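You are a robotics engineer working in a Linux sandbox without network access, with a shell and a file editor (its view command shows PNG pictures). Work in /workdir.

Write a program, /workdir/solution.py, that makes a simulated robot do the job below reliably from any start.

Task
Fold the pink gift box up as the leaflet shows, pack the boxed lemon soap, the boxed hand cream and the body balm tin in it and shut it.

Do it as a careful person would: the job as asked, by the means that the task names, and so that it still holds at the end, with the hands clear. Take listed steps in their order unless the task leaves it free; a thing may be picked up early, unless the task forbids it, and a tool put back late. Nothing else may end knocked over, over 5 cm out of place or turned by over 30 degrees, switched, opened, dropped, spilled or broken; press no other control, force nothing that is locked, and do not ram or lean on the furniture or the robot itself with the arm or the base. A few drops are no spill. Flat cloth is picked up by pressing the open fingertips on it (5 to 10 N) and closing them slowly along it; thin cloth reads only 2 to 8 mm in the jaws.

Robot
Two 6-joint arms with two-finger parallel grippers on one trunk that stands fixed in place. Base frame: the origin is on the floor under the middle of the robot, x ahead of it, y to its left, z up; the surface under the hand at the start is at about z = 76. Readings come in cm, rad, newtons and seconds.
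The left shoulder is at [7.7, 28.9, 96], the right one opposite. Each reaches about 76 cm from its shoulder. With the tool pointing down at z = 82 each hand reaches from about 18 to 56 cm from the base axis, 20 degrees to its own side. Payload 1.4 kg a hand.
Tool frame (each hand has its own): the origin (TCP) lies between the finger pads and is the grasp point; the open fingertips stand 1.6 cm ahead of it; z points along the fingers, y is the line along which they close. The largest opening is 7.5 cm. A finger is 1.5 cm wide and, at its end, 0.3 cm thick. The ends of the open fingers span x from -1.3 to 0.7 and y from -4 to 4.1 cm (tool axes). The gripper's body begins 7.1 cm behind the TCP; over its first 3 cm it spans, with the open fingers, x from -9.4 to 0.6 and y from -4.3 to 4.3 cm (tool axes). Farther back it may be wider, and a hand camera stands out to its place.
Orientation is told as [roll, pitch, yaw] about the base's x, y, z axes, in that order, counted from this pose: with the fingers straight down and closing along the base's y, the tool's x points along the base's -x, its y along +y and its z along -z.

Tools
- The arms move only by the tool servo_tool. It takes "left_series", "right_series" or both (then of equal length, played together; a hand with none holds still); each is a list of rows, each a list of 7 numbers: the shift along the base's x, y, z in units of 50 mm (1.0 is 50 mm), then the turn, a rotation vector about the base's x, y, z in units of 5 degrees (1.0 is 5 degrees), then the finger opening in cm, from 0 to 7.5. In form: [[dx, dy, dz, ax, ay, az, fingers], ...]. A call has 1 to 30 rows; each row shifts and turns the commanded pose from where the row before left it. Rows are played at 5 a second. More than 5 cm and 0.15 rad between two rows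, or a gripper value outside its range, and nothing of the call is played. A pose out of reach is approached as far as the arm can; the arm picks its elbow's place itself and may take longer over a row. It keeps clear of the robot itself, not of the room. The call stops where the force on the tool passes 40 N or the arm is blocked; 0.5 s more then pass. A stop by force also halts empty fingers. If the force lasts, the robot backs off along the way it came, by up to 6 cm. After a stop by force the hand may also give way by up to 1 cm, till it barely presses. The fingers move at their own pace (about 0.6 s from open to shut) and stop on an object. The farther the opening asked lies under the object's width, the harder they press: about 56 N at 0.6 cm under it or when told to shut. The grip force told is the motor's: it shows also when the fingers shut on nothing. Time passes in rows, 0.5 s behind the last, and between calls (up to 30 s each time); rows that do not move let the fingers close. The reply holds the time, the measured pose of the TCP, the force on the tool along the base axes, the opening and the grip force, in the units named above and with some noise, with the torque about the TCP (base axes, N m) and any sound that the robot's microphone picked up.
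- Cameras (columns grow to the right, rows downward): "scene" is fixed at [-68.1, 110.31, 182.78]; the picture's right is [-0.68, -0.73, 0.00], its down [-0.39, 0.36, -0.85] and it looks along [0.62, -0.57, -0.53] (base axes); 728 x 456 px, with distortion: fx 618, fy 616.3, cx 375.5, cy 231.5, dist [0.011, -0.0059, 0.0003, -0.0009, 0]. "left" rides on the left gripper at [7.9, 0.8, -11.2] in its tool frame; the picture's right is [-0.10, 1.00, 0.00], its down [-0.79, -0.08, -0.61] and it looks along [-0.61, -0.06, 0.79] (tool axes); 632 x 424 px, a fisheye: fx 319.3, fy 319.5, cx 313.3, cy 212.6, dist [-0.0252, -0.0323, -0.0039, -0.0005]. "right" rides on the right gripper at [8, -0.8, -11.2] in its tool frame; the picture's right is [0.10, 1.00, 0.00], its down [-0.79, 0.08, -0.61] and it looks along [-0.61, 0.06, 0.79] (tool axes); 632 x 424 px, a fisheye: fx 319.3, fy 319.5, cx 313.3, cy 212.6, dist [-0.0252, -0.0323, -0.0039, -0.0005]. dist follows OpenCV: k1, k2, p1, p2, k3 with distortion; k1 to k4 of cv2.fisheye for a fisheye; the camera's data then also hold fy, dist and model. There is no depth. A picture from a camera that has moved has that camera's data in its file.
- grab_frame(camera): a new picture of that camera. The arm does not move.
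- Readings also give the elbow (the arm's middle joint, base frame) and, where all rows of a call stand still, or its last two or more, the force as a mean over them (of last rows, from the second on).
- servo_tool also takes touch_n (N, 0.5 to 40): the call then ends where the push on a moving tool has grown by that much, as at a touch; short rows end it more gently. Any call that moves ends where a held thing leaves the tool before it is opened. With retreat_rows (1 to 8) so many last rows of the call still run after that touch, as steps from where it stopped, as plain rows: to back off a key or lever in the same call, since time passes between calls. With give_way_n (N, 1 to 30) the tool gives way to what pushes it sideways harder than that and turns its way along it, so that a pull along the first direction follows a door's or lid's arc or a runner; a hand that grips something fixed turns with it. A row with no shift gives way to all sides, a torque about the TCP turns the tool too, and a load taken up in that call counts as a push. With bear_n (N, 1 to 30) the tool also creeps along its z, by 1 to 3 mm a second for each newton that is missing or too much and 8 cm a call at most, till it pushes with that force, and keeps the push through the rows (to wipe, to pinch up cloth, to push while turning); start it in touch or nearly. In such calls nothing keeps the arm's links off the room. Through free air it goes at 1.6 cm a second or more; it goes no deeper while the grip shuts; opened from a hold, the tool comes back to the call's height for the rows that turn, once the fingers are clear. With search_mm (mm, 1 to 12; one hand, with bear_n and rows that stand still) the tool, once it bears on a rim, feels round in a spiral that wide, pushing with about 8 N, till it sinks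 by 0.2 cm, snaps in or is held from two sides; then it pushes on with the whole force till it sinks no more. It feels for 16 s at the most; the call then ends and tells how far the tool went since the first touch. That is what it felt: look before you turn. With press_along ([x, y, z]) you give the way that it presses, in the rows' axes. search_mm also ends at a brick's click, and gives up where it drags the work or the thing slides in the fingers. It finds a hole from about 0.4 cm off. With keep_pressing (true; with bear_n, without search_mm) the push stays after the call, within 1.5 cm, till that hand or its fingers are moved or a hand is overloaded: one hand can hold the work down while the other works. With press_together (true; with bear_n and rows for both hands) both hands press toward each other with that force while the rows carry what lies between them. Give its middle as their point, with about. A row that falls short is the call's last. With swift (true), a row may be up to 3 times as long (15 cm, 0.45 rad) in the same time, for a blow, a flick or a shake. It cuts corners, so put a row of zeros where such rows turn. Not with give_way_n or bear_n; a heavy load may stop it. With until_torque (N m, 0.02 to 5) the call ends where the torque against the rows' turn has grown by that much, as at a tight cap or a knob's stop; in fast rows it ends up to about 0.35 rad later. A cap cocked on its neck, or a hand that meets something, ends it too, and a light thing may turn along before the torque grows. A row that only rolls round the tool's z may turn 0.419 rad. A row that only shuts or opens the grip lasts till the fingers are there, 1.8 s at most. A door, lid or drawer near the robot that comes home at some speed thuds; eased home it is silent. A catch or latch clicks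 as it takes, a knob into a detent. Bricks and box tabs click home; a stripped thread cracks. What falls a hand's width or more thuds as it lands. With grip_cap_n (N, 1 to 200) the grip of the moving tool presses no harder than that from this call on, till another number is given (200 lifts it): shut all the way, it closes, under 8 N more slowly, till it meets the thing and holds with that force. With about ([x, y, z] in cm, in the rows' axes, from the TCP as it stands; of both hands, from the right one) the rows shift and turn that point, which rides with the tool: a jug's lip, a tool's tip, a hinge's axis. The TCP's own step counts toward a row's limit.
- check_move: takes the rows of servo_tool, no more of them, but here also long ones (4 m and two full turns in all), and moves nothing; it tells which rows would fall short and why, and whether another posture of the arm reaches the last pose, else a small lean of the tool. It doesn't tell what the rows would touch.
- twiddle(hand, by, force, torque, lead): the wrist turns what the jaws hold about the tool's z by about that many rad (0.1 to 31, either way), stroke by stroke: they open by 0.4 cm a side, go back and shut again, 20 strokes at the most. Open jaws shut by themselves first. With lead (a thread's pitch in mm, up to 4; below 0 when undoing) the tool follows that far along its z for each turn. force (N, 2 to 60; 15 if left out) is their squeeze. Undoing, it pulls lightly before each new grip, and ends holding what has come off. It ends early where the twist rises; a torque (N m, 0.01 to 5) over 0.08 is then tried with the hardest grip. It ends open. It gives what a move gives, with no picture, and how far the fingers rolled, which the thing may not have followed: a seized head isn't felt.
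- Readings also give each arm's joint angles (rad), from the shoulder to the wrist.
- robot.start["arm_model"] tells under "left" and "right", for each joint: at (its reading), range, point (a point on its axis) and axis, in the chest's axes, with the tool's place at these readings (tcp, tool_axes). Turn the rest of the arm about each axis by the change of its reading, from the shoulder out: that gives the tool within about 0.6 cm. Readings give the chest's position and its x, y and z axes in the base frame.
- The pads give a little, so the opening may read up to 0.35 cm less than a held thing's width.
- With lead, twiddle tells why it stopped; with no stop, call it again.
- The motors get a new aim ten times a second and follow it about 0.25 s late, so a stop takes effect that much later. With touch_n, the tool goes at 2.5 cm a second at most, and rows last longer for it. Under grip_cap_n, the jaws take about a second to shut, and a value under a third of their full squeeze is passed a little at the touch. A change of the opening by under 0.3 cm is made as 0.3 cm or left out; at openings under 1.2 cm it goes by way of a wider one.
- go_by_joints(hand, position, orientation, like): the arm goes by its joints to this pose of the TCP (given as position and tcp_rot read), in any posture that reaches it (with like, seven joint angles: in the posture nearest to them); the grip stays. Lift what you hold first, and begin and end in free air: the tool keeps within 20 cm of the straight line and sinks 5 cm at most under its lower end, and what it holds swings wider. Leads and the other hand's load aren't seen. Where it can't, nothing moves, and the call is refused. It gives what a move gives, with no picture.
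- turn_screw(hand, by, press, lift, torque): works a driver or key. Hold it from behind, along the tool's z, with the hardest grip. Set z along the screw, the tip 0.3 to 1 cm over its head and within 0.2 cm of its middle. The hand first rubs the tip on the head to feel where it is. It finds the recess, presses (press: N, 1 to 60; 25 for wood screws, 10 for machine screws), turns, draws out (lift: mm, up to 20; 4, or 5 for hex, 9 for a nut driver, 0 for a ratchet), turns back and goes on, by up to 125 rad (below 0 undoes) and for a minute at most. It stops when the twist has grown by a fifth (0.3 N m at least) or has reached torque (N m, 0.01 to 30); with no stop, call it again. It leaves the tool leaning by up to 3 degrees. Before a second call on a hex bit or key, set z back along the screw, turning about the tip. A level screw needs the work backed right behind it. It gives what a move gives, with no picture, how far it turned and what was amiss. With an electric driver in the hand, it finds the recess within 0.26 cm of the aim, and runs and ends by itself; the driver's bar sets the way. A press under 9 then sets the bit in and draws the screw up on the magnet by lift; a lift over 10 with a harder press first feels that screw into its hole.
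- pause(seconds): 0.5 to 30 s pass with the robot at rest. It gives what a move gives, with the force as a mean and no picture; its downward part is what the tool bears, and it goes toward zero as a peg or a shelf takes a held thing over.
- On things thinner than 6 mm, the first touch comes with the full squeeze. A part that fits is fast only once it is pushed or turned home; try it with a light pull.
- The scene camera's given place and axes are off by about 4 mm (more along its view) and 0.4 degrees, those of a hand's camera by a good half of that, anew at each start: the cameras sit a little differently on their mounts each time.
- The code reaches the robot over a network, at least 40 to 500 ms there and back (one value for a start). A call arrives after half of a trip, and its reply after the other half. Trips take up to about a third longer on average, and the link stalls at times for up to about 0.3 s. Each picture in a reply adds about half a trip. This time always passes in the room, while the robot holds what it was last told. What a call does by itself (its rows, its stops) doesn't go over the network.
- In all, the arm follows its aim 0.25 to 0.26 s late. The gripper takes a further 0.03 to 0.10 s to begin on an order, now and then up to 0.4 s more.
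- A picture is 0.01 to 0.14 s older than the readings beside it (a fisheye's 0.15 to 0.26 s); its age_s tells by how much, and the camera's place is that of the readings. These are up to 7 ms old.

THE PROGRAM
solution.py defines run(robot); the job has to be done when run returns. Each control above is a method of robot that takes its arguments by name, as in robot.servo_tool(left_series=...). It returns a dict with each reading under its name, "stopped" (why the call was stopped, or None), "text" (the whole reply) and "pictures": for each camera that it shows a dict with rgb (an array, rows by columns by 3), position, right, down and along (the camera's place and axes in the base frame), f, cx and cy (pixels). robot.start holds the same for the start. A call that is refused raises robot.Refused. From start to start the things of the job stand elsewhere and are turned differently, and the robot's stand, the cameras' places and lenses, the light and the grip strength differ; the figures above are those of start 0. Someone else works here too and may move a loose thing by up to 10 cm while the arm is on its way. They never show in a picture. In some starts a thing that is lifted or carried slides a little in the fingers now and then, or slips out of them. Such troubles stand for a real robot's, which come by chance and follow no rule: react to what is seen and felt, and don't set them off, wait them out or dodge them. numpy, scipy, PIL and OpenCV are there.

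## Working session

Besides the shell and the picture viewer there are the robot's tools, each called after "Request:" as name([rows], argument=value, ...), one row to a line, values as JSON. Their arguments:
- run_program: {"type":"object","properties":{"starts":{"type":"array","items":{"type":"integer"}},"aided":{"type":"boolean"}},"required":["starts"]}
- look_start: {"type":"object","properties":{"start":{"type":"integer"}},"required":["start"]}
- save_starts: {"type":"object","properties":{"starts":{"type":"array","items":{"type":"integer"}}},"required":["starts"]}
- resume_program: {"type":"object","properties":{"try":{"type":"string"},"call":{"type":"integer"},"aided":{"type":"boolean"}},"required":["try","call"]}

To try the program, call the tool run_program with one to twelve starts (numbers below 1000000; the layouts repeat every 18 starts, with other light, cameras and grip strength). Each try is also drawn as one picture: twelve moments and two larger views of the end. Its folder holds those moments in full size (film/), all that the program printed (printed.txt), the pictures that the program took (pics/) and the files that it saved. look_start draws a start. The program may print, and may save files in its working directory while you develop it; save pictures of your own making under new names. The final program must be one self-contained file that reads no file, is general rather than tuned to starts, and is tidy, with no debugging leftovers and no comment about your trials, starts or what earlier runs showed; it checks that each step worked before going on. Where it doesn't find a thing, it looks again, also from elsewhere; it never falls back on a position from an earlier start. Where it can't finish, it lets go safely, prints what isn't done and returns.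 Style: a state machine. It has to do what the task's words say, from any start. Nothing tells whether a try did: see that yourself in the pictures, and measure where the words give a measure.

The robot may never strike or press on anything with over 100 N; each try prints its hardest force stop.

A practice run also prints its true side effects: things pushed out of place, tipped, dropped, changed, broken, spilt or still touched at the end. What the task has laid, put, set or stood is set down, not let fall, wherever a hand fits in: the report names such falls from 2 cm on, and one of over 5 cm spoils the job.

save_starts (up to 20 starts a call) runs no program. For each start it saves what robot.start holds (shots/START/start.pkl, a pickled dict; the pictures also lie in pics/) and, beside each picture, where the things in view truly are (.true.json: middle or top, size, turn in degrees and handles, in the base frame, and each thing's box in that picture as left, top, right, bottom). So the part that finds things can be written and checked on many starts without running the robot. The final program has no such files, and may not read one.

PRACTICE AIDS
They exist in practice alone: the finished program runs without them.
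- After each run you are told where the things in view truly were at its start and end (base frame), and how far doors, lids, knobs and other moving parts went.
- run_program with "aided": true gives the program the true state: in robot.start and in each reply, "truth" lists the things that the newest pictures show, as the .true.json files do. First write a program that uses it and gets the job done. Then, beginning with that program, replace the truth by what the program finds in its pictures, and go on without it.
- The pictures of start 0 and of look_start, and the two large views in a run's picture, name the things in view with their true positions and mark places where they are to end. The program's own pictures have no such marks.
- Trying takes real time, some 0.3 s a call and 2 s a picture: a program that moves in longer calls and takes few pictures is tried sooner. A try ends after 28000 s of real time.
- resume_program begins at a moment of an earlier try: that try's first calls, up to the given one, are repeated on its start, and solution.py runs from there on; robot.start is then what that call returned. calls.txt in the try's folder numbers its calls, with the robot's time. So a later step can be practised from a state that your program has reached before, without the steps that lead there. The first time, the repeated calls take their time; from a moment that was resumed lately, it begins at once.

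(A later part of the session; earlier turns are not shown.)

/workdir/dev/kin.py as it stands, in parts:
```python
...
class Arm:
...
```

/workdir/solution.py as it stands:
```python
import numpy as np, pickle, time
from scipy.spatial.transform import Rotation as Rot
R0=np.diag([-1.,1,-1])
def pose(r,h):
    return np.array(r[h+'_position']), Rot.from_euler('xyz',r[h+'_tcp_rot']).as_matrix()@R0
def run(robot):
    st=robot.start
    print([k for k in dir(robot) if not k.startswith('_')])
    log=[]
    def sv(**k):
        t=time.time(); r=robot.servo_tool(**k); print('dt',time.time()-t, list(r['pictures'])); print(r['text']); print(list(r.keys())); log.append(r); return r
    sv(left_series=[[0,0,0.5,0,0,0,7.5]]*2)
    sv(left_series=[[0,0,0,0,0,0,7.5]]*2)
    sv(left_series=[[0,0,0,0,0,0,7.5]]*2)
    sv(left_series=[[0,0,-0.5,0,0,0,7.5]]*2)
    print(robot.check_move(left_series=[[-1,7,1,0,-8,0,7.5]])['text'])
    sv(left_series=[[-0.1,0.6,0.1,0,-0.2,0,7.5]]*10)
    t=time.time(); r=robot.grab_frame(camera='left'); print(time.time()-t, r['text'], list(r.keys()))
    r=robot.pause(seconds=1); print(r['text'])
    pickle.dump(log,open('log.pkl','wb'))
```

```bash
cd /workdir/dev; cat > lib0.py <<'E'
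import numpy as np, cv2, pickle, time
from scipy.spatial.transform import Rotation as Rot
from scipy.optimize import least_squares
np.set_printoptions(precision=2,suppress=True,linewidth=200)
R_DOWN=np.diag([-1.,1,-1])
HANDS=('left','right')
SIDE={'left':1.,'right':-1.}
LIM=np.array([[-2.583,3.019],[-1.536,2.059],[0.035,3.054],[-1.536,1.536],[0.035,3.107],[-2.059,2.059]])
rad=np.radians; deg=np.degrees
def unit(v):
    v=np.asarray(v,float); return v/np.linalg.norm(v)
def rv(v):
    return cv2.Rodrigues(np.asarray(v,float))[0]
def logr(R): return Rot.from_matrix(R).as_rotvec()
def rx(a): c,s=np.cos(a),np.sin(a); return np.array([[1,0,0],[0,c,-s],[0,s,c]])
def ry(a): c,s=np.cos(a),np.sin(a); return np.array([[c,0,s],[0,1,0],[-s,0,c]])
def rz(a): c,s=np.cos(a),np.sin(a); return np.array([[c,-s,0],[s,c,0],[0,0,1]])
def wrap(a): return (a+np.pi)%(2*np.pi)-np.pi
L1,L2,A2=26.4,np.hypot(24.5,6.),np.arctan2(6.,24.5)
def fk(h,q,full=False):
    s=SIDE[h]
    Ra=rz(-s*q[0]); b=np.array([6.,30*s,96.])
    p1=b+Ra@[2.,0,0]; Rb=Ra@ry(q[1]); p2=p1+Rb@[0,0,L1]
    Rc=Rb@ry(q[2]-np.pi/2); p3=p2+Rc@[24.5,0,6.]
    Rd=Rc@ry(q[3]-np.pi/2); p4=p3+Rd@[0,0,-7.4]
    Re=Rd@rx(s*(q[4]-np.pi/2)); Rf=Re@rz(s*q[5])
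    p=p4+Rf@[-4.4,0,-16.63]
    if full: return p,Rf@R_DOWN,np.array([b,p1,p2,p3,p4,p4]),np.array([[0,0,-s],Ra[:,1],Ra[:,1],Ra[:,1],s*Rd[:,0],s*Re[:,2]])
    return p,Rf@R_DOWN
def ik(h,p,R):
    """joint angles and the margin (rad) to the nearest limit; negative when out of reach"""
    s=SIDE[h]; W=p-16.63*R[:,2]-4.4*R[:,0]
    az=np.arctan2(W[1]-30*s,W[0]-6.); Ra=rz(az); z=Ra.T@R[:,2]
    t5=np.arcsin(np.clip(z[1],-1,1)); phi=np.arctan2(-z[0],-z[2])
    r=np.hypot(W[0]-6.,W[1]-30*s)-2+7.4*np.sin(phi); hgt=W[2]-96+7.4*np.cos(phi)
    d=np.hypot(r,hgt); c=(d*d-L1*L1-L2*L2)/(2*L1*L2); bend=np.arccos(np.clip(c,-1,1))
    q2=np.arctan2(r,hgt)-np.arctan2(L2*np.sin(bend),L1+L2*np.cos(bend)); q3=bend+A2
    q4=wrap(phi+np.pi-q2-q3)
    M=(Ra@ry(phi)@rx(t5)).T@R@R_DOWN
    q=np.array([-s*az,q2,q3,q4,np.pi/2+s*t5,s*np.arctan2(M[1,0],M[0,0])])
    m=min((q-LIM[:,0]).min(),(LIM[:,1]-q).min(),(L1+L2-d)*0.1)
    return q,m
def read_pose(r,h):
    return np.array(r[h+'_position'],float), Rot.from_euler('xyz',r[h+'_tcp_rot']).as_matrix()@R_DOWN
def read_q(r,h): return np.array(r[h+'_joint angles'])[[0,1,3,4,5,6]]
def project(cam,P,pos=None,Rc=None):
    if Rc is None: Rc=np.array([cam['right'],cam['down'],cam['along']]).T; pos=np.array(cam['position'])
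    X=(np.asarray(P,float)-pos)@Rc; k=cam['dist']
    if cam['model']=='fisheye':
        r=np.maximum(np.hypot(X[...,0],X[...,1]),1e-9); t=np.arctan2(r,X[...,2]); t2=np.minimum(t,1.25)**2
        g=t*(1+t2*(k[0]+t2*(k[1]+t2*(k[2]+t2*k[3]))))/r; x,y=X[...,0]*g,X[...,1]*g
    else:
        a,b=X[...,0]/X[...,2],X[...,1]/X[...,2]; r2=np.minimum(a*a+b*b,2.); g=1+r2*(k[0]+r2*(k[1]+r2*k[4]))
        x=a*g+2*k[2]*a*b+k[3]*(r2+2*a*a); y=b*g+k[2]*(r2+2*b*b)+2*k[3]*a*b
    return np.stack([cam['cx']+cam['f']*x,cam['cy']+cam['fy']*y],-1)
class Bot:
    def __init__(s,robot):
        s.robot=robot; s.r=robot.start; s.log=[]; s.n=0
        s.cmd={h:read_pose(s.r,h) for h in HANDS}; s.g={h:round(s.r[h+'_grip_width'],1) for h in HANDS}
    def play(s,paths,**kw):
        """paths: hand -> list of (p,R,g) poses, one a row"""
        n=max(len(v) for v in paths.values())
        for i in range(0,n,30):
            args={}
            for h,path in paths.items():
                rows=[]
                for k in range(i,min(n,i+30)):
                    p,R,g=path[min(k,len(path)-1)]; p0,R0=s.cmd[h]
                    rows.append([*map(float,(p-p0)/5),*map(float,deg(logr(R@R0.T))/5),float(g)]); s.cmd[h]=(p,R); s.g[h]=g
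                args[h+'_series']=rows
            s.r=s.robot.servo_tool(**args,**kw)
            if s.r['stopped']:
                print('STOP',s.r['stopped'])
                for h in paths: s.cmd[h]=read_pose(s.r,h)
                break
        return s.r
    def line(s,h,p,R=None,g=None,v=3.,w=0.12,start=None,n=1):
        p0,R0=start or s.cmd[h]; p=np.asarray(p,float); R=R0 if R is None else R; g=s.g[h] if g is None else g
        a=logr(R@R0.T); n=max(n,int(np.ceil(max(np.linalg.norm(p-p0)/v,np.linalg.norm(a)/w))))
        return [(p0+(p-p0)*k/n,rv(a*k/n)@R0,g) for k in range(1,n+1)]
    def move(s,h,p,R=None,g=None,v=3.,w=0.12,**kw):
        return s.play({h:s.line(h,p,R,g,v,w)},**kw)
    def snap(s,c,tag=''):
        r=s.robot.grab_frame(camera=c); pic=r['pictures'][c]
        s.log.append(dict(tag=tag,name=c,pic=pic,r={k:v for k,v in s.r.items() if k not in('pictures','text','arm_model')},truth=r.get('truth'),cmd=dict(s.cmd))); return pic
    def save(s): pickle.dump(s.log,open('log.pkl','wb'))
E
cat > e1.py <<'E'
def run(robot):
    B=Bot(robot); st=robot.start
    box=[t for t in st['truth'] if t['name']=='pink gift box'][0]; c=np.array(box['centre'])
    rng=np.random.default_rng(1)
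    for h in HANDS:
        o='right' if h=='left' else 'left'
        B.move(o,[26,SIDE[o]*30,100],R_DOWN)
        k=0
        while k<16:
            p=np.array([c[0]+rng.uniform(-10,12),c[1]+rng.uniform(-14,10),rng.uniform(81,98)])
            R=rv(rng.uniform(-1,1,3)*[0.6,0.6,0])@rz(-SIDE[h]*0.5+rng.uniform(-1.3,1.3))@R_DOWN
            path=B.line(h,p,R)
            if min(ik(h,a,b)[1] for a,b,_ in path[len(path)//4:])<0.08 or p[0]<22: continue
            cam=p+R@[8,0,-11.2]
            if cam[0]<17: continue
            B.move(h,p,R); B.snap(h,'cal'); k+=1
            pp,RR=read_pose(B.r,h); print(h,pp-p,deg(logr(RR@R.T)),np.array(B.r[h+'_contact_force']))
        B.move(h,[26,SIDE[h]*25,100],R_DOWN)
    B.save()
E
cat > mk.sh <<'E'
#!/bin/bash
cd /workdir/dev; cat "$@" > ../solution.py; python3 -m py_compile ../solution.py && echo built
E
chmod +x mk.sh; ./mk.sh lib0.py e1.py
python3 - <<'E'
from lib0 import *
import kin
st=pickle.load(open('../shots/4/start.pkl','rb'))
rng=np.random.default_rng(0)
for h in HANDS:
  a=kin.Arm(st,h)
  for i in range(3):
    q=np.array([0.3,0.4,1.5,0.8,1.5,0])+rng.uniform(-.7,.7,6); p,R=fk(h,q); p2,R2=a.fk(q); print(p-p2,deg(logr(R@R2.T)),ik(h,p,R)[0]-q)
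E
```

```text
built
[ 0.01  0.   -0.01] [-0.    0.01  0.  ] [ 0. -0.  0. -0.  0.  0.]
[ 0.    0.01 -0.  ] [ 0.01 -0.    0.  ] [-0. -0. -0.  0.  0.  0.]
[ 0.    0.01 -0.01] [0.   0.01 0.01] [ 0. -0.  0.  0.  0.  0.]
[ 0. -0. -0.] [-0.    0.01 -0.01] [ 0.  0. -0.  0.  0. -0.]
[0. 0. 0.] [-0.    0.01  0.  ] [ 0.  0.  0.  0.  0. -0.]
[ 0. -0. -0.] [-0.01  0.   -0.  ] [-0. -0. -0.  0.  0.  0.]
```

Request:
run_program(starts=[5], aided=true)

```text
start 5: the program ran to its end; ended at 111 s after 68 calls; force stops 0; side effects: none; picture: runs/003_start5/film.png
truly, at the start (base frame, cm): pink gift box middle [35.7, -5.3, 76.1], turned -178.0 degrees; boxed lemon soap middle [58.9, 0.0, 78.3], turned -98.0 degrees; pink gift box inside top [35.7, -5.4, 76.3], turned -178.0 degrees; boxed hand cream middle [56.5, -13.8, 78.3], turned -98.0 degrees; body balm tin middle [54.4, -26.2, 78.2], turned -100.0 degrees; pink gift box right front ear middle [23.5, 5.5, 76.1], turned to -0.0 degrees (shut 90.0, open 0.0); pink gift box back wall middle [36.2, -16.5, 76.1], turned to -0.0 degrees (shut 90.0, open 0.0); pink gift box lid middle [36.6, -27.2, 76.1], turned to 0.0 degrees (shut 90.0, open 0.0); pink gift box front wall middle [35.2, 6.0, 76.1], turned to -0.0 degrees (shut 90.0, open 0.0); pink gift box wall top middle [35.1, 8.8, 76.1], turned to -0.0 degrees (shut 90.0, open 0.0); pink gift box right side middle [24.0, -5.8, 76.1], turned to 0.0 degrees (shut 90.0, open 0.0); pink gift box right lid wing middle [26.0, -28.0, 76.1], turned to 0.0 degrees (shut 90.0, open 0.0); pink gift box right back ear middle [24.5, -16.9, 76.1], turned to 0.0 degrees (shut 90.0, open 0.0); pink gift box inner wall middle [35.0, 11.7, 76.1], turned to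 -0.0 degrees (shut 90.0, open 0.0); pink gift box left lid wing middle [47.3, -27.0, 76.1], turned to 0.0 degrees (shut 90.0, open 0.0); pink gift box left back ear middle [47.9, -15.9, 76.1], turned to 0.0 degrees (shut 90.0, open 0.0)
truly, at the end (base frame, cm): pink gift box middle [35.7, -5.3, 76.1], turned -178.0 degrees; boxed lemon soap middle [58.9, 0.0, 78.3], turned -98.0 degrees; pink gift box inside top [35.7, -5.4, 76.3], turned -178.0 degrees; boxed hand cream middle [56.5, -13.8, 78.3], turned -98.0 degrees; body balm tin middle [54.4, -26.2, 78.2], turned -100.0 degrees; pink gift box right lid wing middle [26.0, -28.0, 76.1], turned to 0.0 degrees (shut 90.0, open 0.0); pink gift box right back ear middle [24.5, -16.9, 76.1], turned to 0.0 degrees (shut 90.0, open 0.0); pink gift box lid middle [36.6, -27.2, 76.1], turned to 0.0 degrees (shut 90.0, open 0.0); pink gift box back wall middle [36.2, -16.5, 76.1], turned to -0.0 degrees (shut 90.0, open 0.0); gift box leaflet middle [45.7, 42.0, 89.3], turned -96.0 degrees; pink gift box lid flap middle [37.1, -37.4, 76.1], turned to 0.0 degrees (shut 90.0, open 0.0); pink gift box right side middle [24.0, -5.8, 76.1], turned to 0.0 degrees (shut 90.0, open 0.0); pink gift box inner wall middle [35.0, 11.7, 76.1], turned to -0.0 degrees (shut 90.0, open 0.0); pink gift box left lid wing middle [47.3, -27.0, 76.1], turned to 0.0 degrees (shut 90.0, open 0.0); pink gift box wall top middle [35.1, 8.8, 76.1], turned to -0.0 degrees (shut 90.0, open 0.0); pink gift box left back ear middle [47.9, -15.9, 76.1], turned to 0.0 degrees (shut 90.0, open 0.0)
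truly, parts that move: pink gift box right front ear turns from 90 (shut) to 0 (open) degrees: -0 at the start, -0 to -0 on the way, -0 at the end; pink gift box back wall turns from 90 (shut) to 0 (open) degrees: -0 at the start, -0 to -0 on the way, -0 at the end; pink gift box lid turns from 90 (shut) to 0 (open) degrees: 0 at the start, 0 to 0 on the way, 0 at the end; pink gift box front wall turns from 90 (shut) to 0 (open) degrees: -0 at the start, -0 to -0 on the way, -0 at the end; pink gift box wall top turns from 90 (shut) to 0 (open) degrees: -0 at the start, -0 to -0 on the way, -0 at the end; pink gift box right side turns from 90 (shut) to 0 (open) degrees: 0 at the start, 0 to 0 on the way, 0 at the end; pink gift box right lid wing turns from 90 (shut) to 0 (open) degrees: 0 at the start, 0 to 0 on the way, 0 at the end; pink gift box right back ear turns from 90 (shut) to 0 (open) degrees: 0 at the start, 0 to 0 on the way, 0 at the end
left [-0.09 -0.07  0.19] [-0.91 -0.02 -0.11] [-1.   1.7  0.6]
left [ 0.13  0.22 -0.52] [0.83 0.55 0.86] [0.2 0.  0.4]
left [-0.03  0.16 -0.59] [0.9  0.4  0.37] [ 2.2 -0.7 -0.2]
left [0.12 0.24 0.32] [-0.37 -0.17  0.02] [-5.   4.8 -0.7]
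left [ 0.01  0.19 -0.47] [ 0.64  0.33 -0.47] [ 1.8 -1.2  0.2]
left [-0.03  0.21 -0.52] [0.4  0.9  0.29] [ 1.  -2.8 -0.2]
left [ 0.19 -0.16 -0.1 ] [ 0.3  -0.17  0.41] [ 1.6 -2.6  0.8]
left [-0.06  0.12  0.24] [-0.82  0.13 -0.32] [-1.3  2.8  0.5]
left [ 0.06  0.02 -0.64] [0.56 0.22 0.51] [ 0.1 -0.4  0.4]
left [ 0.15  0.   -0.39] [ 0.32  0.55 -0.32] [ 1.  -1.9  0.1]
left [-0.16  0.07 -0.  ] [ 0.25 -0.32  0.38] [-3.9  2.6 -0.7]
left [0.2  0.01 0.3 ] [-0.27 -0.81 -0.82] [-1.2  0.1  1. ]
left [ 0.11  0.25 -0.81] [ 0.39  0.88 -0.01] [ 2.4 -3.4 -0.9]
left [ 0.03  0.13 -0.6 ] [0.35 0.7  0.45] [ 2.5 -2.6  1.4]
left [ 0.27  0.24 -0.44] [ 0.36 -0.26  0.41] [ 1.  -2.5 -0.1]
left [ 0.08  0.24 -0.42] [ 0.78  0.33 -0.17] [ 0.8 -0.2 -0.5]
right [-0.17 -0.19  0.07] [0.28 0.52 0.07] [-2.  -1.9  0.3]
right [ 0.07 -0.02 -0.29] [-0.51  0.12  0.4 ] [1.5 0.4 0.1]
right [-0.14 -0.27  0.03] [ 0.23  0.61 -0.29] [-0.6 -3.7  1. ]
right [-0.28  0.   -0.59] [-0.46  0.97  0.47] [-0.3 -0.1 -1.4]
right [-0.15  0.01  0.07] [-0.3  -0.37 -0.04] [0.8 0.5 0. ]
right [-0.05 -0.02 -0.1 ] [-0.03  0.8  -0.34] [2.5 0.7 0.8]
right [-0.22 -0.24  0.2 ] [ 0.47 -0.04 -0.31] [-1.8 -4.  -0.4]
right [-0.09 -0.06 -0.39] [-0.78  0.64  0.1 ] [ 1.5  2.  -0.7]
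right [-0.35  0.09  0.35] [ 0.4  -0.17  0.02] [-3.3 -0.7  0.4]
right [-0.26 -0.1   0.46] [-0.42 -0.46  0.03] [-1.8 -0.6 -0.7]
right [-0.23 -0.12  0.29] [0.5  0.26 0.18] [-3.9 -4.8 -1.5]
right [0.1  0.19 0.12] [ 0.31 -0.72 -0.2 ] [-0.6  1.4 -0.5]
right [-0.16  0.01 -0.02] [-0.54  0.08  0.44] [-1.4  0.5 -1.1]
right [-0.1  -0.11  0.1 ] [ 0.27 -0.16 -0.52] [-2.6 -2.3 -0.3]
right [ 0.02 -0.15  0.24] [0.38 0.34 0.03] [0.4 0.3 0.5]
right [-0.01  0.06 -0.06] [-0.53  0.25 -0.08] [ 0.8  1.3 -0.3]
```

```bash
cd /workdir/dev; cat > util.py <<'E'
from lib0 import *
import json,glob,os
def box_pose(truth):
    T={t['name']:t for t in truth}; b=T['pink gift box']; return np.array(b['centre']),rad(b['yaw'])
def lastrun(): return sorted(glob.glob('/workdir/runs/*'))[-1]
def load(n):
    d=glob.glob(f'/workdir/runs/{n:03d}_*')[0]; return pickle.load(open(d+'/log.pkl','rb'))
def tile(ims,cols,path='/tmp/a.png',scale=1):
    ims=[cv2.resize(i,None,fx=scale,fy=scale,interpolation=cv2.INTER_AREA if scale<1 else cv2.INTER_CUBIC) for i in ims]
    h=max(i.shape[0] for i in ims); w=max(i.shape[1] for i in ims); rows=-(-len(ims)//cols)
    o=np.zeros((rows*h,cols*w,3),np.uint8)
    for k,i in enumerate(ims): o[k//cols*h:k//cols*h+i.shape[0],k%cols*w:k%cols*w+i.shape[1]]=i
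    cv2.imwrite(path,o[...,::-1])
E
python3 - <<'E'
from util import *
L=load(3)
c=np.array([35.7,-5.3,76.25]); a=rad(182.3)
ims=[]
for e in L[::3][:12]:
    gx,gy=np.meshgrid(np.arange(-23,38,0.1),np.arange(-18,18,0.1))
    P=c+np.stack([gy,gx,0*gx],-1)@rz(a).T
    uv=project(e['pic'],P).astype(np.float32)
    ims.append(cv2.remap(e['pic']['rgb'],uv[...,0],uv[...,1],cv2.INTER_LINEAR))
tile(ims,3,scale=0.8)
E
```

```text
(no output)
```

View /tmp/a.png

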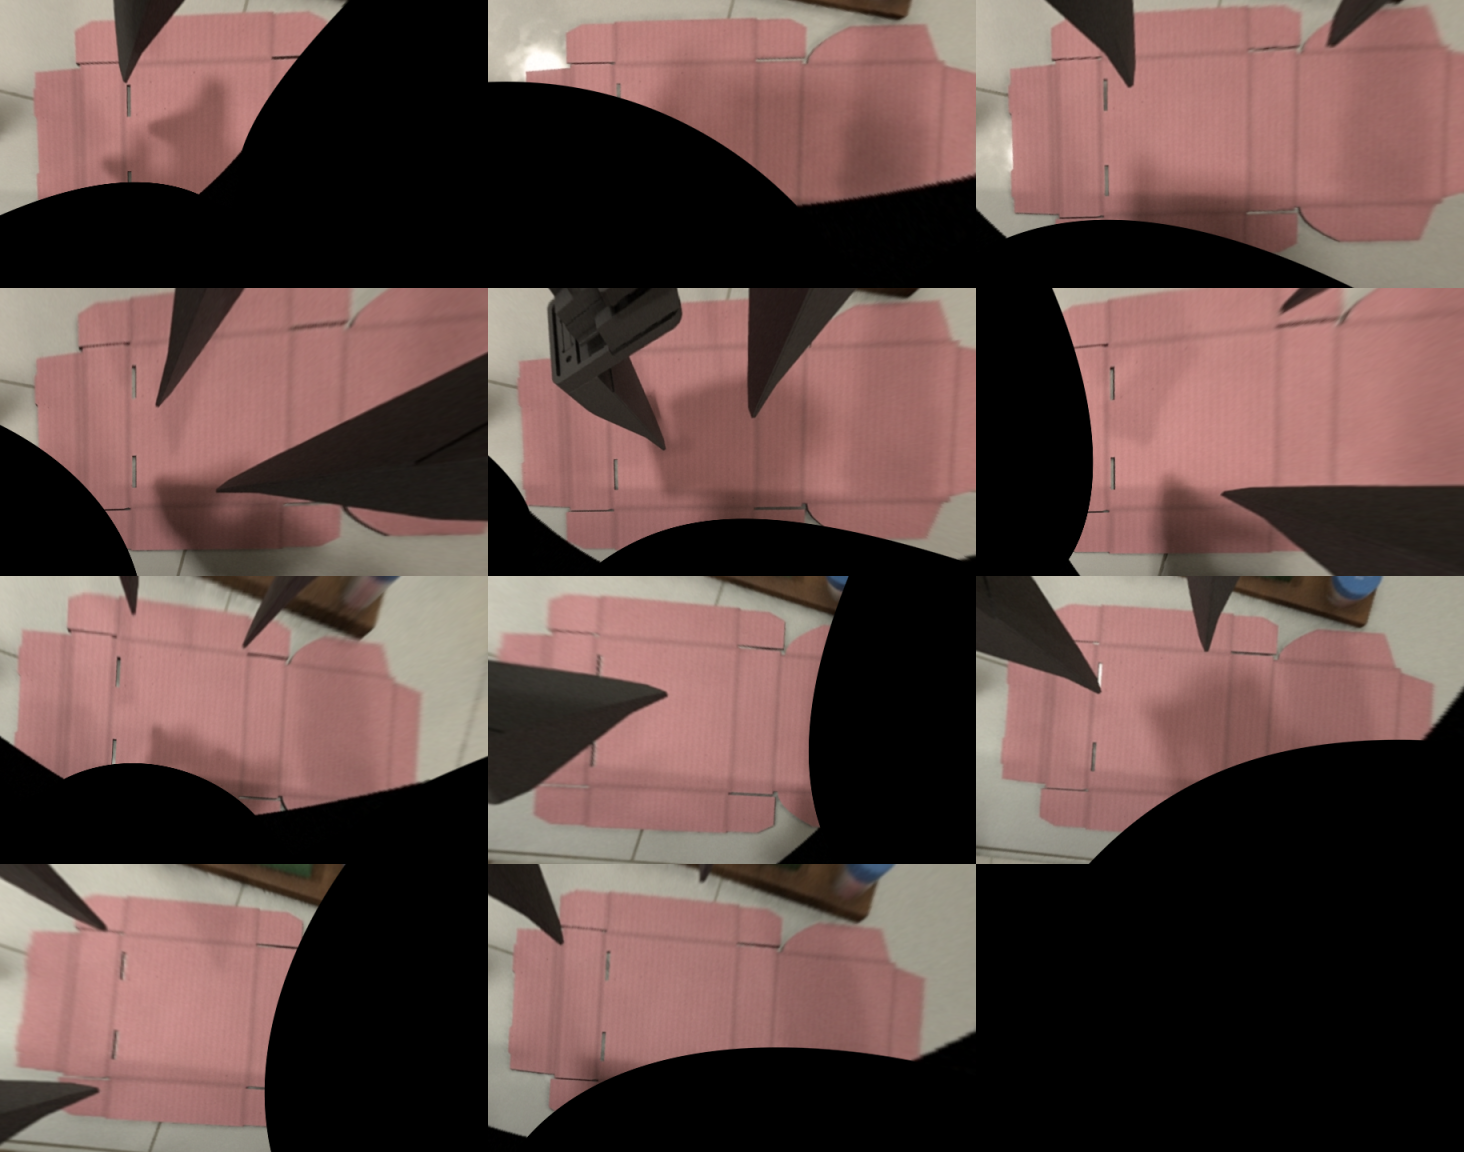

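```bash
cd /workdir/dev; python3 - <<'E'
from util import *
ims=[]
for s in (4,5):
    st=pickle.load(open(f'../shots/{s}/start.pkl','rb')); c,a=box_pose(json.load(open(f'../shots/{s}/pics/000_scene.true.json'))['things']); c[2]=76.25
    gx,gy=np.meshgrid(np.arange(-23,38,0.05),np.arange(-16,16,0.05))
    P=c+np.stack([gy,gx,0*gx],-1)@rz(a).T
    uv=project(st['pictures']['scene'],P).astype(np.float32)
    im=cv2.remap(st['pictures']['scene']['rgb'],uv[...,0],uv[...,1],cv2.INTER_CUBIC)
    for y in range(-20,38,5): cv2.line(im,((y+23)*20,0),((y+23)*20,640),(0,0,255),1); cv2.putText(im,str(y),((y+23)*20,12),0,0.5,(0,0,255))
    for x in range(-15,16,5): cv2.line(im,(0,(x+16)*20),(1220,(x+16)*20),(0,0,255),1); cv2.putText(im,str(x),(0,(x+16)*20),0,0.5,(0,0,255))
    ims.append(im)
tile(ims[:1],1)
E
```

```text
(no output)
```

View /tmp/a.png

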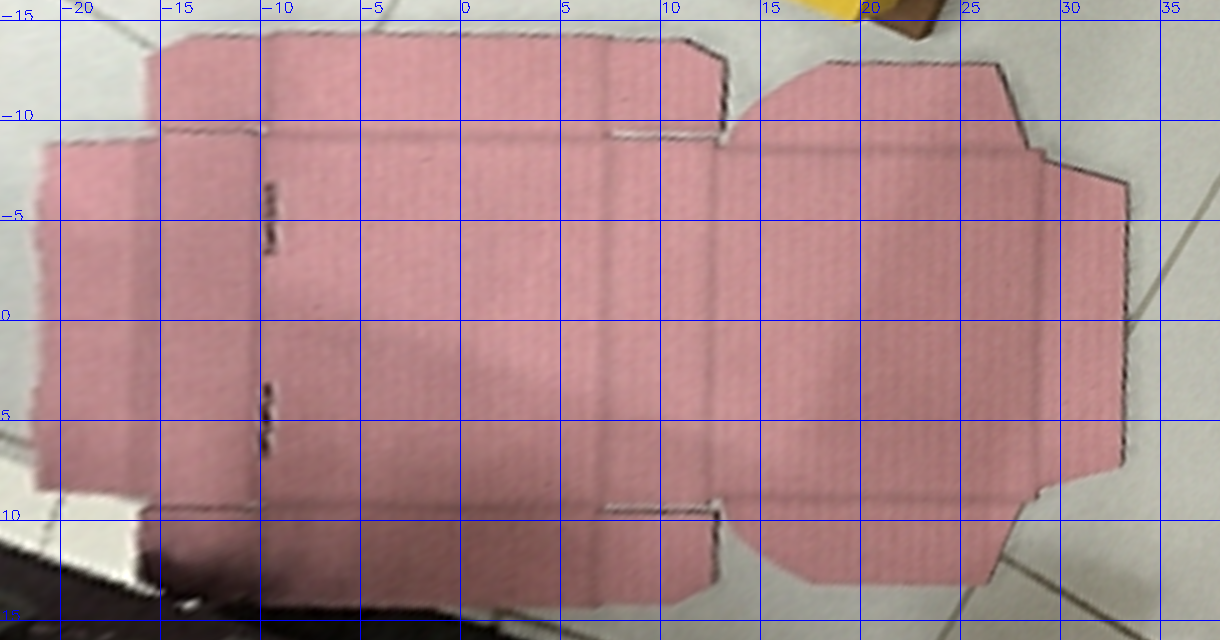

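```bash
cd /workdir/dev; python3 - <<'E'
from util import *
L=load(3)
z=[(e['pic']['position'][2],i) for i,e in enumerate(L)]; z.sort()
tile([L[i]['pic']['rgb'] for _,i in z[:4]],2,scale=1.2)
E
```

```text
(no output)
```

View /tmp/a.png

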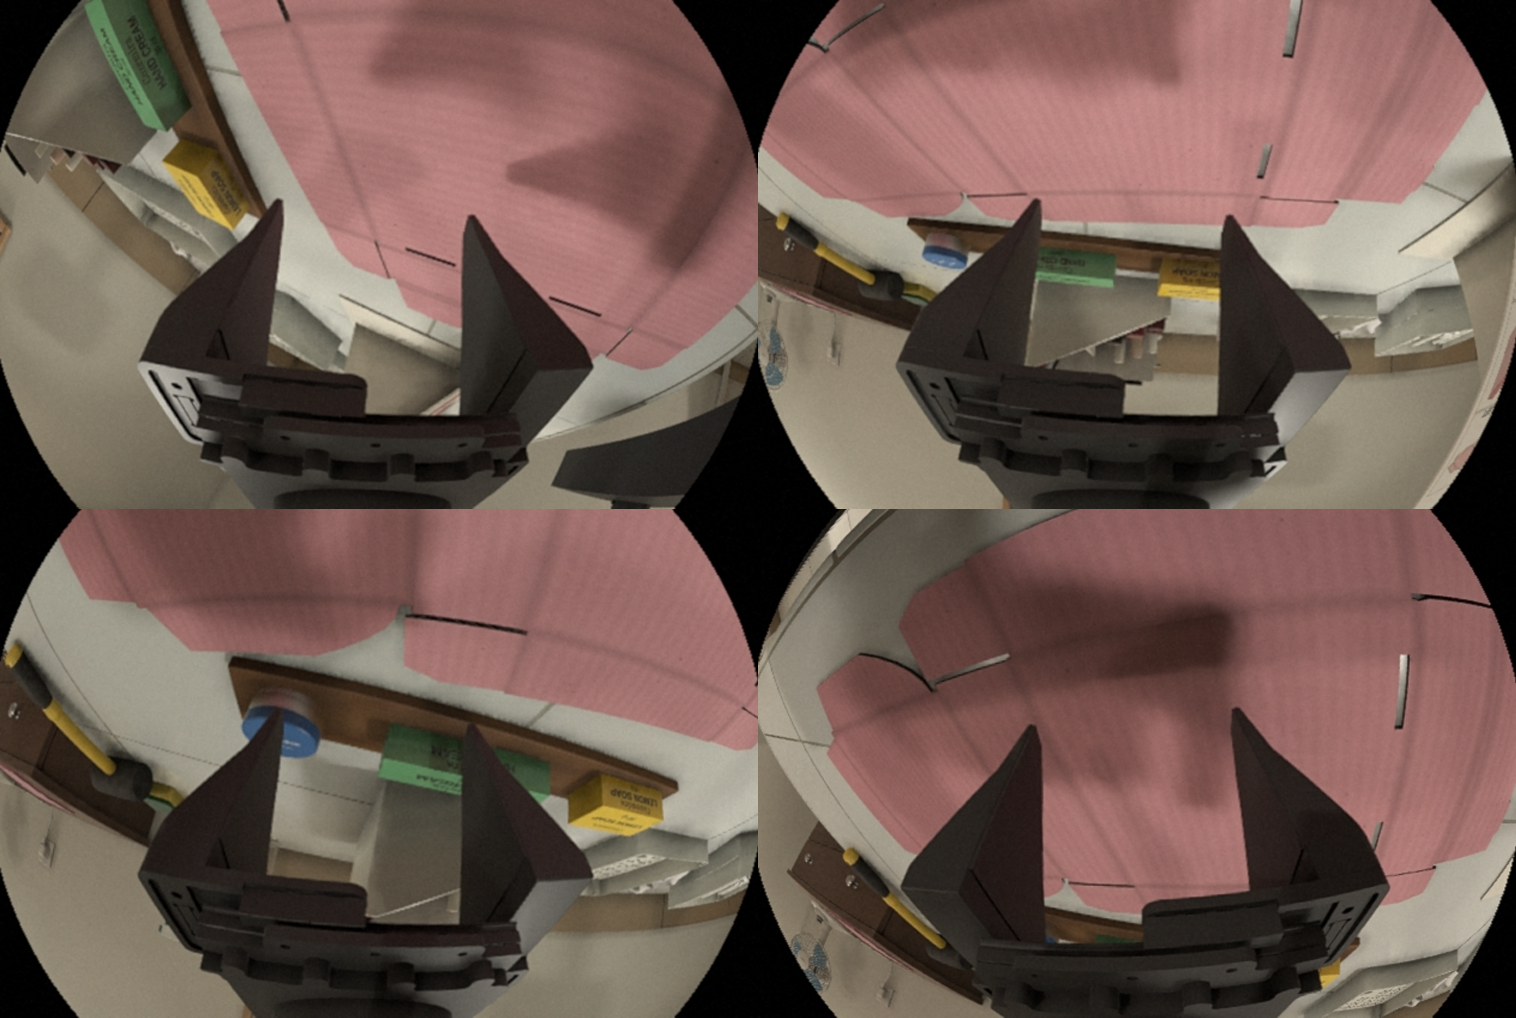

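```bash
cd /workdir/dev; cat > fit0.py <<'E'
from util import *
from scipy.ndimage import map_coordinates
def outline(half):
    half=np.array(half,float); return np.vstack([half,half[::-1]*[-1,1]])
def samples(poly,step=0.5,skip=()):
    P=[];N=[]
    for i in range(len(poly)):
        a,b=poly[i],poly[(i+1)%len(poly)]; L=np.linalg.norm(b-a)
        if L<1.2: continue
        n=max(1,int((L-0.6)/step)); t=(0.3+(L-0.6)*(np.arange(n)+0.5)/n)/L; d=(b-a)/L
        P+=list(a+t[:,None]*(b-a)); N+=[[d[1],-d[0]]]*n
    return np.c_[P,np.zeros(len(P))],np.c_[N,np.zeros(len(P))]
def chan(rgb):
    f=rgb.astype(np.float32); 
    c=f[...,0]-f[...,1]; s=f.sum(2)+10
    pink=(c/s>0.055)&((f[...,2]-f[...,1])/s>-0.045)&(s>130)
    return c,pink,s/3
def fitcam(pic,Pw,Nw,pos,Rc,rng=(30,20,12,8,5,3,3)):
    c,pink,v=chan(pic['rgb']); H,W=c.shape; pk=pink.astype(np.float32)
    for r in rng:
        uv=project(pic,Pw,pos,Rc); t=project(pic,Pw+0.05*np.cross([0,0,1],Nw),pos,Rc)-uv; n=np.c_[t[:,1],-t[:,0]]; n/=np.linalg.norm(n,axis=1)[:,None]
        n*=np.sign(((project(pic,Pw+0.05*Nw,pos,Rc)-uv)*n).sum(1))[:,None]
        k=np.arange(-r-4,r+4.01,0.5); S=uv[:,None]+k[None,:,None]*n[:,None]
        g=lambda m:map_coordinates(m,[S[...,1],S[...,0]],order=1,cval=0)
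        C=g(c);K=g(pk);V=g(v)
        obs=[];idx=[]
        for i in range(len(Pw)):
            if not(4<uv[i,0]<W-4 and 4<uv[i,1]<H-4): continue
            j=np.nonzero((K[i,8:-9]>=0.5)&(K[i,9:-8]<0.5))[0]+8
            j=[a for a in j if K[i,a-8:a].mean()>0.7 and K[i,a+2:a+9].mean()<0.2 and V[i,a+8]>0.75*V[i,a-6]]
            if not j: continue
            a=min(j,key=lambda a:abs(k[a])); hi,lo=C[i,a-7:a-4].mean(),C[i,a+5:a+8].mean()
            if hi-lo<10: continue
            d=k[a-4]-0.25+0.5*np.clip((C[i,a-4:a+5]-lo)/(hi-lo),0,1).sum()
            obs.append(uv[i]+d*n[i]); idx.append(i)
        obs=np.array(obs); nn=n[idx]; Pi=Pw[idx]
        f=lambda x:((project(pic,Pi,pos+x[:3],rv(x[3:])@Rc)-obs)*nn).sum(1)
        s=least_squares(lambda x:np.r_[f(x),x[:3]*0.3,x[3:]*3],np.zeros(6),loss='cauchy',f_scale=max(0.7,r/4))
        pos=pos+s.x[:3]; Rc=rv(s.x[3:])@Rc
    res=f(s.x)
    return pos,Rc,res,idx,obs,nn
def camRp(pic): return np.array(pic['position']),np.array([pic['right'],pic['down'],pic['along']]).T
if __name__=='__main__':
    half=[(3.2,-19.4),(3.3,-19.7),(6.6,-19.7),(6.7,-19.4),(8.7,-19.4),(8.8,-14.45),(9.4,-14.2),(13,-14.2),(14.1,-12),(14.2,-8.35),(14.3,-8.3),(14.3,8.3),(14.2,8.35),(14.1,12.2),(13,14),(9.5,14),(8.9,14.3),(11.2,16),(13,19.2),(13,27.6),(8.7,29.3),(8.7,30.03),(8.3,30.03),(7,34.3)]
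    L=load(3); c=np.array([35.7,-5.3,76.27]); a=rad(182.3)
    P,N=samples(outline(half)); Pw=c+P@rz(a).T; Nw=N@rz(a).T
    gx,gy=np.meshgrid(np.arange(-21,36,0.04),np.arange(-15.6,15.6,0.04)); G=c+np.stack([gy,gx,0*gx],-1)@rz(a).T
    st=[]
    for e in L:
        pos,Rc=camRp(e['pic']); p2,R2,res,idx,_,_=fitcam(e['pic'],Pw,Nw,pos,Rc)
        print(e['name'],p2-pos,deg(logr(R2@Rc.T)),len(res),np.median(np.abs(res)).round(2))
        if np.median(np.abs(res))<0.8 and len(res)>90:
            uv=project(e['pic'],G,p2,R2).astype(np.float32); im=cv2.remap(e['pic']['rgb'],uv[...,0],uv[...,1],cv2.INTER_LINEAR).astype(np.float32)
            ok=(cv2.blur(im.sum(2),(25,25))>240)&(np.linalg.norm(G-p2,axis=-1)<32); im[~ok]=np.nan; st.append(im)
    m=np.nan_to_num(np.nanmedian(np.array(st),0)); m=np.clip((m-60)*1.8,0,255).astype(np.uint8)
    for p in outline(half): cv2.circle(m,(int((p[1]+21)*25),int((p[0]+15.6)*25)),2,(0,0,255),-1)
    for y in (-14.45,-13.75,-8.65,8.65,13.76,30.03): cv2.line(m,(int((y+21)*25),370),(int((y+21)*25),410),(0,0,255))
    for x in (-9.15,9.15): cv2.line(m,(500,int((x+15.6)*25)),(540,int((x+15.6)*25)),(0,0,255))
    tile([m],1)
E
python3 fit0.py 2>&1 | grep -v Warn
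```

```text
  m=np.nan_to_num(np.nanmedian(np.array(st),0)); m=np.clip((m-60)*1.8,0,255).astype(np.uint8)
left [1.33 0.   0.07] [2.27 3.63 1.71] 72 0.14
left [ 0.94  0.92 -0.79] [ 2.76  2.16 -0.61] 132 0.15
left [ 0.7   0.25 -0.08] [ 1.42  2.21 -0.74] 204 0.15
left [0.99 0.13 0.  ] [ 1.99  3.12 -0.53] 126 0.16
left [ 0.7   0.31 -0.44] [ 0.73  2.34 -0.68] 121 0.29
left [ 0.85  0.64 -0.72] [ 2.68  1.93 -0.64] 130 0.22
left [ 0.62  0.49 -0.5 ] [ 2.04  1.9  -1.15] 184 0.2
left [ 0.68  1.2  -1.46] [ 2.47  1.36 -1.09] 153 0.2
left [ 0.69  0.76 -0.46] [ 2.84  1.56 -1.  ] 122 0.11
left [ 0.92  0.7  -0.4 ] [ 3.01  1.86 -0.61] 159 0.21
left [ 0.75 -0.01 -0.06] [ 1.85  2.08 -0.52] 182 0.25
left [ 0.89  0.21 -0.24] [ 0.73  1.96 -0.14] 146 0.25
left [ 0.84  0.55 -0.69] [ 1.9   2.11 -0.63] 137 0.16
left [ 0.87 -0.02 -0.27] [ 2.69  2.35 -0.25] 193 0.21
left [ 0.73  0.12 -0.56] [2.73 1.49 0.12] 170 0.22
left [ 0.96  0.64 -0.47] [ 3.48  1.18 -0.96] 149 0.14
right [-0.24 -0.25  0.42] [-2.28  1.01  2.54] 96 0.13
right [-0.75 -0.71  0.19] [ 0.59 -1.67  4.  ] 151 0.18
right [-0.46 -0.92  0.16] [-2.3   0.32  3.22] 136 0.15
right [-1.04 -0.28 -0.17] [-2.36  0.3   3.29] 162 0.19
right [-0.44 -1.17 -0.09] [ 0.92 -2.14  3.84] 86 0.15
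right [ 0.23 -0.64  0.69] [-2.23 -0.76  3.04] 140 0.13
right [0.44 0.08 0.73] [-2.2   0.99  2.69] 158 0.21
right [-0.41 -1.17  0.07] [-2.16 -0.85  3.67] 94 0.2
right [ 0.23 -0.76  0.32] [ 0.42 -0.24  4.04] 146 0.2
right [ 0.2  -0.89  0.18] [ 0.52 -0.69  3.85] 151 0.22
right [-0.49 -0.55  0.27] [-1.94  1.73  2.68] 120 0.14
right [ 0.32 -0.25  0.48] [-1.68 -2.06  3.39] 137 0.14
right [-0.49 -0.04  0.01] [-2.22 -1.34  2.89] 118 0.2
right [ 0.51 -0.36  0.36] [-0.06 -0.89  3.63] 129 0.17
right [ 0.11 -1.    0.75] [-1.43  1.18  3.65] 151 0.2
right [ 0.46 -0.62  0.61] [-2.38 -1.59  3.17] 98 0.14
```

View /tmp/a.png

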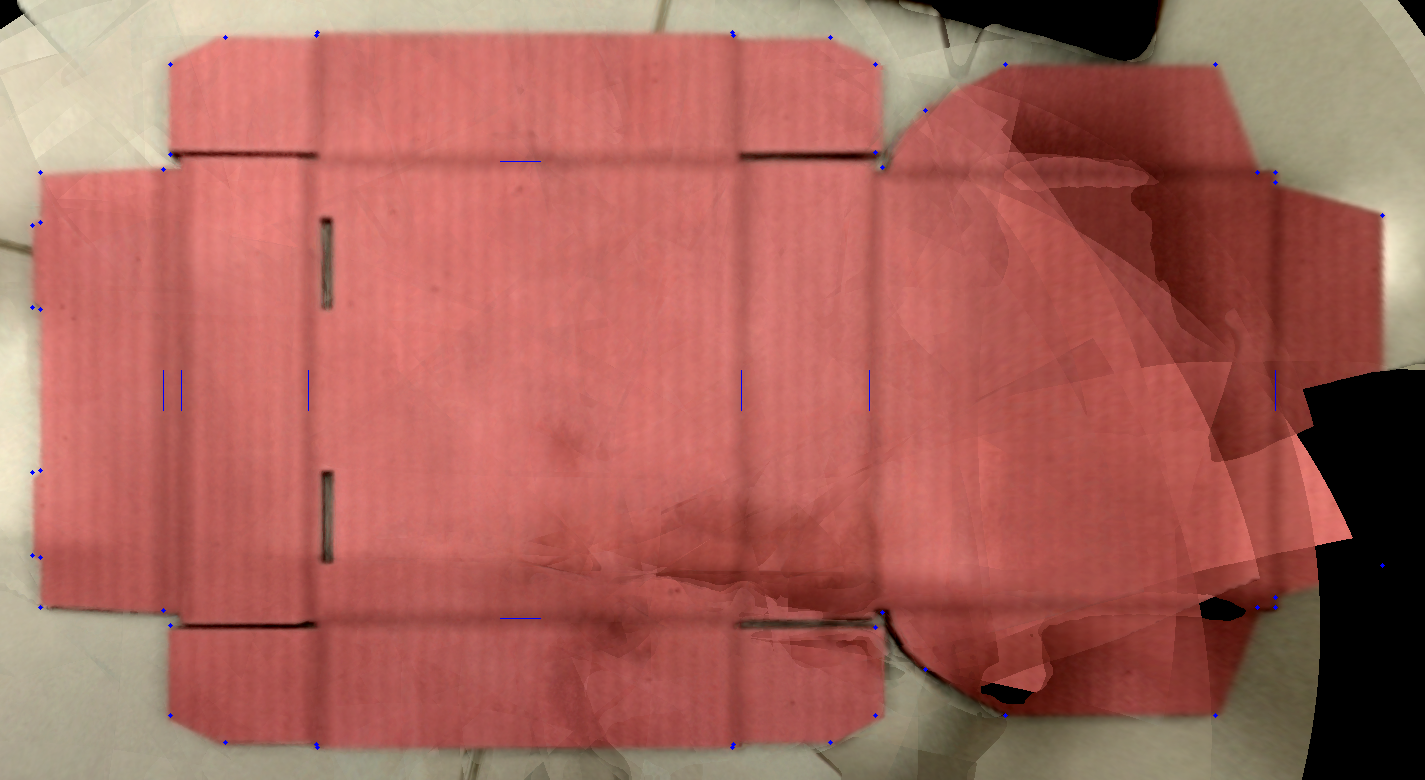

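```bash
cd /workdir/dev; cat > fit1.py <<'E'
from fit0 import *
half=[(3.2,-19.4),(3.3,-19.68),(6.6,-19.68),(6.7,-19.4),(8.65,-19.4),(8.82,-14.45),(9.5,-14.25),(13,-14.25),(14.1,-12.1),(14.15,-8.35),(14.3,-8.3),(14.3,8.3),(14.15,8.35),(14.1,12.1),(13,14.25),(9.5,14.25),(8.9,14.4),(10.3,15.2),(11.8,16.9),(13,19.2),(13,27.65),(8.7,29.3),(8.7,30.03),(8.2,30.03),(7,34.3)]
L=load(3); c=np.array([35.7,-5.3,76.27]); a=rad(182.3)
half=np.array(half)
for it in range(3):
    poly=outline(half); P,N=samples(poly); Pw=c+P@rz(a).T; Nw=N@rz(a).T
    D=[];off=[[] for _ in P]
    for e in L:
        pos,Rc=camRp(e['pic']); p2,R2,res,idx,obs,nn=fitcam(e['pic'],Pw,Nw,pos,Rc)
        sc=((project(e['pic'],Pw[idx]+0.1*Nw[idx],p2,R2)-project(e['pic'],Pw[idx],p2,R2))*nn).sum(1)*10
        for i,r,s in zip(idx,res,sc):
            if s>7: off[i].append(-r/s)
        D.append((e,p2,R2,Pw[idx],obs,nn))
    break
o=np.array([np.median(x) if len(x)>1 else np.nan for x in off])
k=0
for i in range(len(poly)):
    a_,b_=poly[i],poly[(i+1)%len(poly)]; Ln=np.linalg.norm(b_-a_)
    if Ln<1.2: continue
    n=max(1,int((Ln-0.6)/0.5)); print(a_,b_,o[k:k+n][[0,n//2,-1]]); k+=n
pickle.dump(D,open('/tmp/D3.pkl','wb'))
E
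python3 fit1.py
cat > fit2.py <<'E'
from fit0 import *
D=pickle.load(open('/tmp/D3.pkl','rb'))
def grav(h,q):
    p,R,P,Z=fk(h,q,True)
    com=[(P[1]+P[2])/2,(P[2]+P[3])/2,(P[3]+P[4])/2,P[4]+3*R[:,2],P[4]+8*R[:,2]+R[:,0]]; m=[1.4,1.0,0.45,0.4,0.65]
    return np.array([sum(np.cross(com[j]-P[i],[0,0,-m[j]*9.81])@Z[i] for j in range(max(0,i-1),5)) for i in range(6)])/100
for h in HANDS:
    E=[d for d in D if d[0]['name']==h]
    for mode in ('off','flex','flex+play'):
        def poses(x):
            out=[]
            for e,p2,R2,*_ in E:
                q=read_q(e['r'],h); g=grav(h,q); pos,Rc=camRp(e['pic']); p,R=fk(h,q)
                dq=x[:6].copy()
                if mode!='off': dq+=x[12:18]*g
                if 'play' in mode: dq+=x[18:24]*np.tanh(g/0.03)
                p1,R1=fk(h,q+dq); t=R.T@(pos-p)+x[6:9]; M=rv(x[9:12])@R.T@Rc
                out.append((p1+R1@t+x[24:27],R1@M))
            return out
        def f(x):
            r=[np.clip(((project(d[0]['pic'],d[3],*ps)-d[4])*d[5]).sum(1),-50,50) for d,ps in zip(E,poses(x))]
            return np.r_[np.concatenate(r),x[:6]*20,x[6:9]*4,x[9:12]*150,x[12:24]*20,x[24:27]*10]
        s=least_squares(f,np.zeros(27),loss='soft_l1',f_scale=0.5); x=s.x
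        err=np.array([np.r_[d[1]-ps[0],deg(logr(d[2]@ps[1].T))] for d,ps in zip(E,poses(x))])
        print(h,mode,'med px',np.median(np.abs(s.fun)).round(2),'rms',err.std(0),'\n  off',deg(x[:6]),'cam',x[6:9],deg(x[9:12]),'flex',deg(x[12:18]),'play',deg(x[18:24]),x[24:])
    if h=='left': print(np.array([grav(h,read_q(d[0]['r'],h)) for d in E[:5]]))
E
python3 fit2.py
```

```text
[  3.3  -19.68] [  6.6  -19.68] [-0.  0. -0.]
[  6.7 -19.4] [  8.65 -19.4 ] [-0.03 -0.03 -0.03]
[  8.65 -19.4 ] [  8.82 -14.45] [-0.02  0.04  0.07]
[  9.5  -14.25] [ 13.   -14.25] [0.03 0.03 0.03]
[ 13.   -14.25] [ 14.1 -12.1] [0.11 0.1  0.09]
[ 14.1 -12.1] [14.15 -8.35] [ 0.01 -0.01 -0.04]
[14.3 -8.3] [14.3  8.3] [-0.   -0.   -0.02]
[14.15  8.35] [14.1 12.1] [-0.05 -0.03 -0.03]
[14.1 12.1] [13.   14.25] [0.07 0.08 0.07]
[13.   14.25] [ 9.5  14.25] [0.03 0.02 0.02]
[ 8.9 14.4] [10.3 15.2] [0.02 0.05 0.05]
[10.3 15.2] [11.8 16.9] [0.08 0.1  0.04]
[11.8 16.9] [13.  19.2] [0.01 0.02 0.02]
[13.  19.2] [13.   27.65] [-0.01 -0.   -0.01]
[13.   27.65] [ 8.7 29.3] [nan nan nan]
[ 8.2  30.03] [ 7.  34.3] [0.05 0.05 0.04]
[ 7.  34.3] [-7.  34.3] [nan nan nan]
[-7.  34.3] [-8.2  30.03] [0.02 0.03 0.02]
[-8.7 29.3] [-13.    27.65] [0.13 0.14 0.1 ]
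[-13.    27.65] [-13.   19.2] [-0.02 -0.02 -0.01]
[-13.   19.2] [-11.8  16.9] [0.   0.01 0.01]
[-11.8  16.9] [-10.3  15.2] [0.04 0.08 0.07]
[-10.3  15.2] [-8.9 14.4] [0.05 0.01 0.01]
[-9.5  14.25] [-13.    14.25] [0.01 0.01 0.01]
[-13.    14.25] [-14.1  12.1] [0.07 0.06 0.06]
[-14.1  12.1] [-14.15   8.35] [-0.02 -0.04 -0.08]
[-14.3   8.3] [-14.3  -8.3] [-0.04 -0.01 -0.01]
[-14.15  -8.35] [-14.1 -12.1] [-0.03  0.01  0.02]
[-14.1 -12.1] [-13.   -14.25] [0.11 0.11 0.13]
[-13.   -14.25] [ -9.5  -14.25] [0.03 0.03 0.03]
[ -8.82 -14.45] [ -8.65 -19.4 ] [ 0.07  0.03 -0.01]
[ -8.65 -19.4 ] [ -6.7 -19.4] [-0.02 -0.02 -0.02]
[ -6.6  -19.68] [ -3.3  -19.68] [-0.01 -0.    0.01]
[ -3.2 -19.4] [  3.2 -19.4] [-0.02 -0.03 -0.02]
left off med px 0.66 rms [0.22 0.14 0.19 0.26 0.33 0.38] 
  off [ 0.04  0.9   0.95  1.71 -0.75 -0.57] cam [-0.04 -0.02 -0.  ] [-0.   -0.12  0.02] flex [ 0.  0.  0.  0. -0.  0.] play [-0. -0. -0.  0.  0. -0.] [ 1.61 -0.02  0.09]
left flex med px 0.65 rms [0.17 0.14 0.21 0.19 0.32 0.32] 
  off [ 0.    0.76 -0.5   1.37 -0.62 -0.54] cam [-0.13 -0.01  0.56] [0.2  0.09 0.03] flex [-0.    0.04  0.25  0.74  0.81  5.27] play [ 0.  0. -0.  0. -0.  0.] [1.39 0.21 0.76]
left flex+play med px 0.65 rms [0.17 0.14 0.21 0.17 0.33 0.31] 
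  off [-0.02  0.53 -0.43  1.41 -0.58 -0.58] cam [-0.14  0.01  0.59] [0.25 0.09 0.  ] flex [0.   0.03 0.29 0.49 1.01 0.94] play [-0.    0.53 -0.43  0.12 -0.05  0.23] [1.32 0.22 0.81]
[[ 0.   11.09  4.44 -0.39 -0.25  0.02]
 [ 0.   10.09  4.96  0.41 -0.08 -0.01]
 [ 0.    7.69  4.71  0.13  0.3  -0.03]
 [ 0.   11.22  5.09  0.32 -0.05 -0.  ]
 [ 0.   11.14  4.76 -0.04  0.28 -0.01]]
right off med px 0.5 rms [0.16 0.12 0.09 0.18 0.27 0.2 ] 
  off [-0.05 -0.1   0.87 -0.67  0.08 -3.82] cam [ 0.21 -0.02 -0.59] [ 0.06  0.02 -0.11] flex [-0.  0.  0. -0. -0.  0.] play [-0. -0.  0. -0. -0. -0.] [0.31 0.15 0.06]
right flex med px 0.49 rms [0.13 0.11 0.11 0.18 0.22 0.21] 
  off [ 0.06 -1.01  0.97 -0.46  0.05 -3.78] cam [ 0.16  0.02 -0.36] [ 0.14  0.11 -0.06] flex [ 0.    0.05 -0.02  0.52  0.21 -2.43] play [ 0. -0. -0. -0.  0.  0.] [0.31 0.08 0.05]
right flex+play med px 0.48 rms [0.14 0.12 0.12 0.19 0.25 0.21] 
  off [ 0.17 -0.44  0.48 -0.55  0.08 -3.63] cam [ 0.17  0.04 -0.31] [ 0.19  0.13 -0.09] flex [ 0.    0.05 -0.02  0.46  0.59 -0.32] play [-0.   -0.44  0.48  0.07 -0.12 -0.06] [ 0.29 -0.01  0.14]
```

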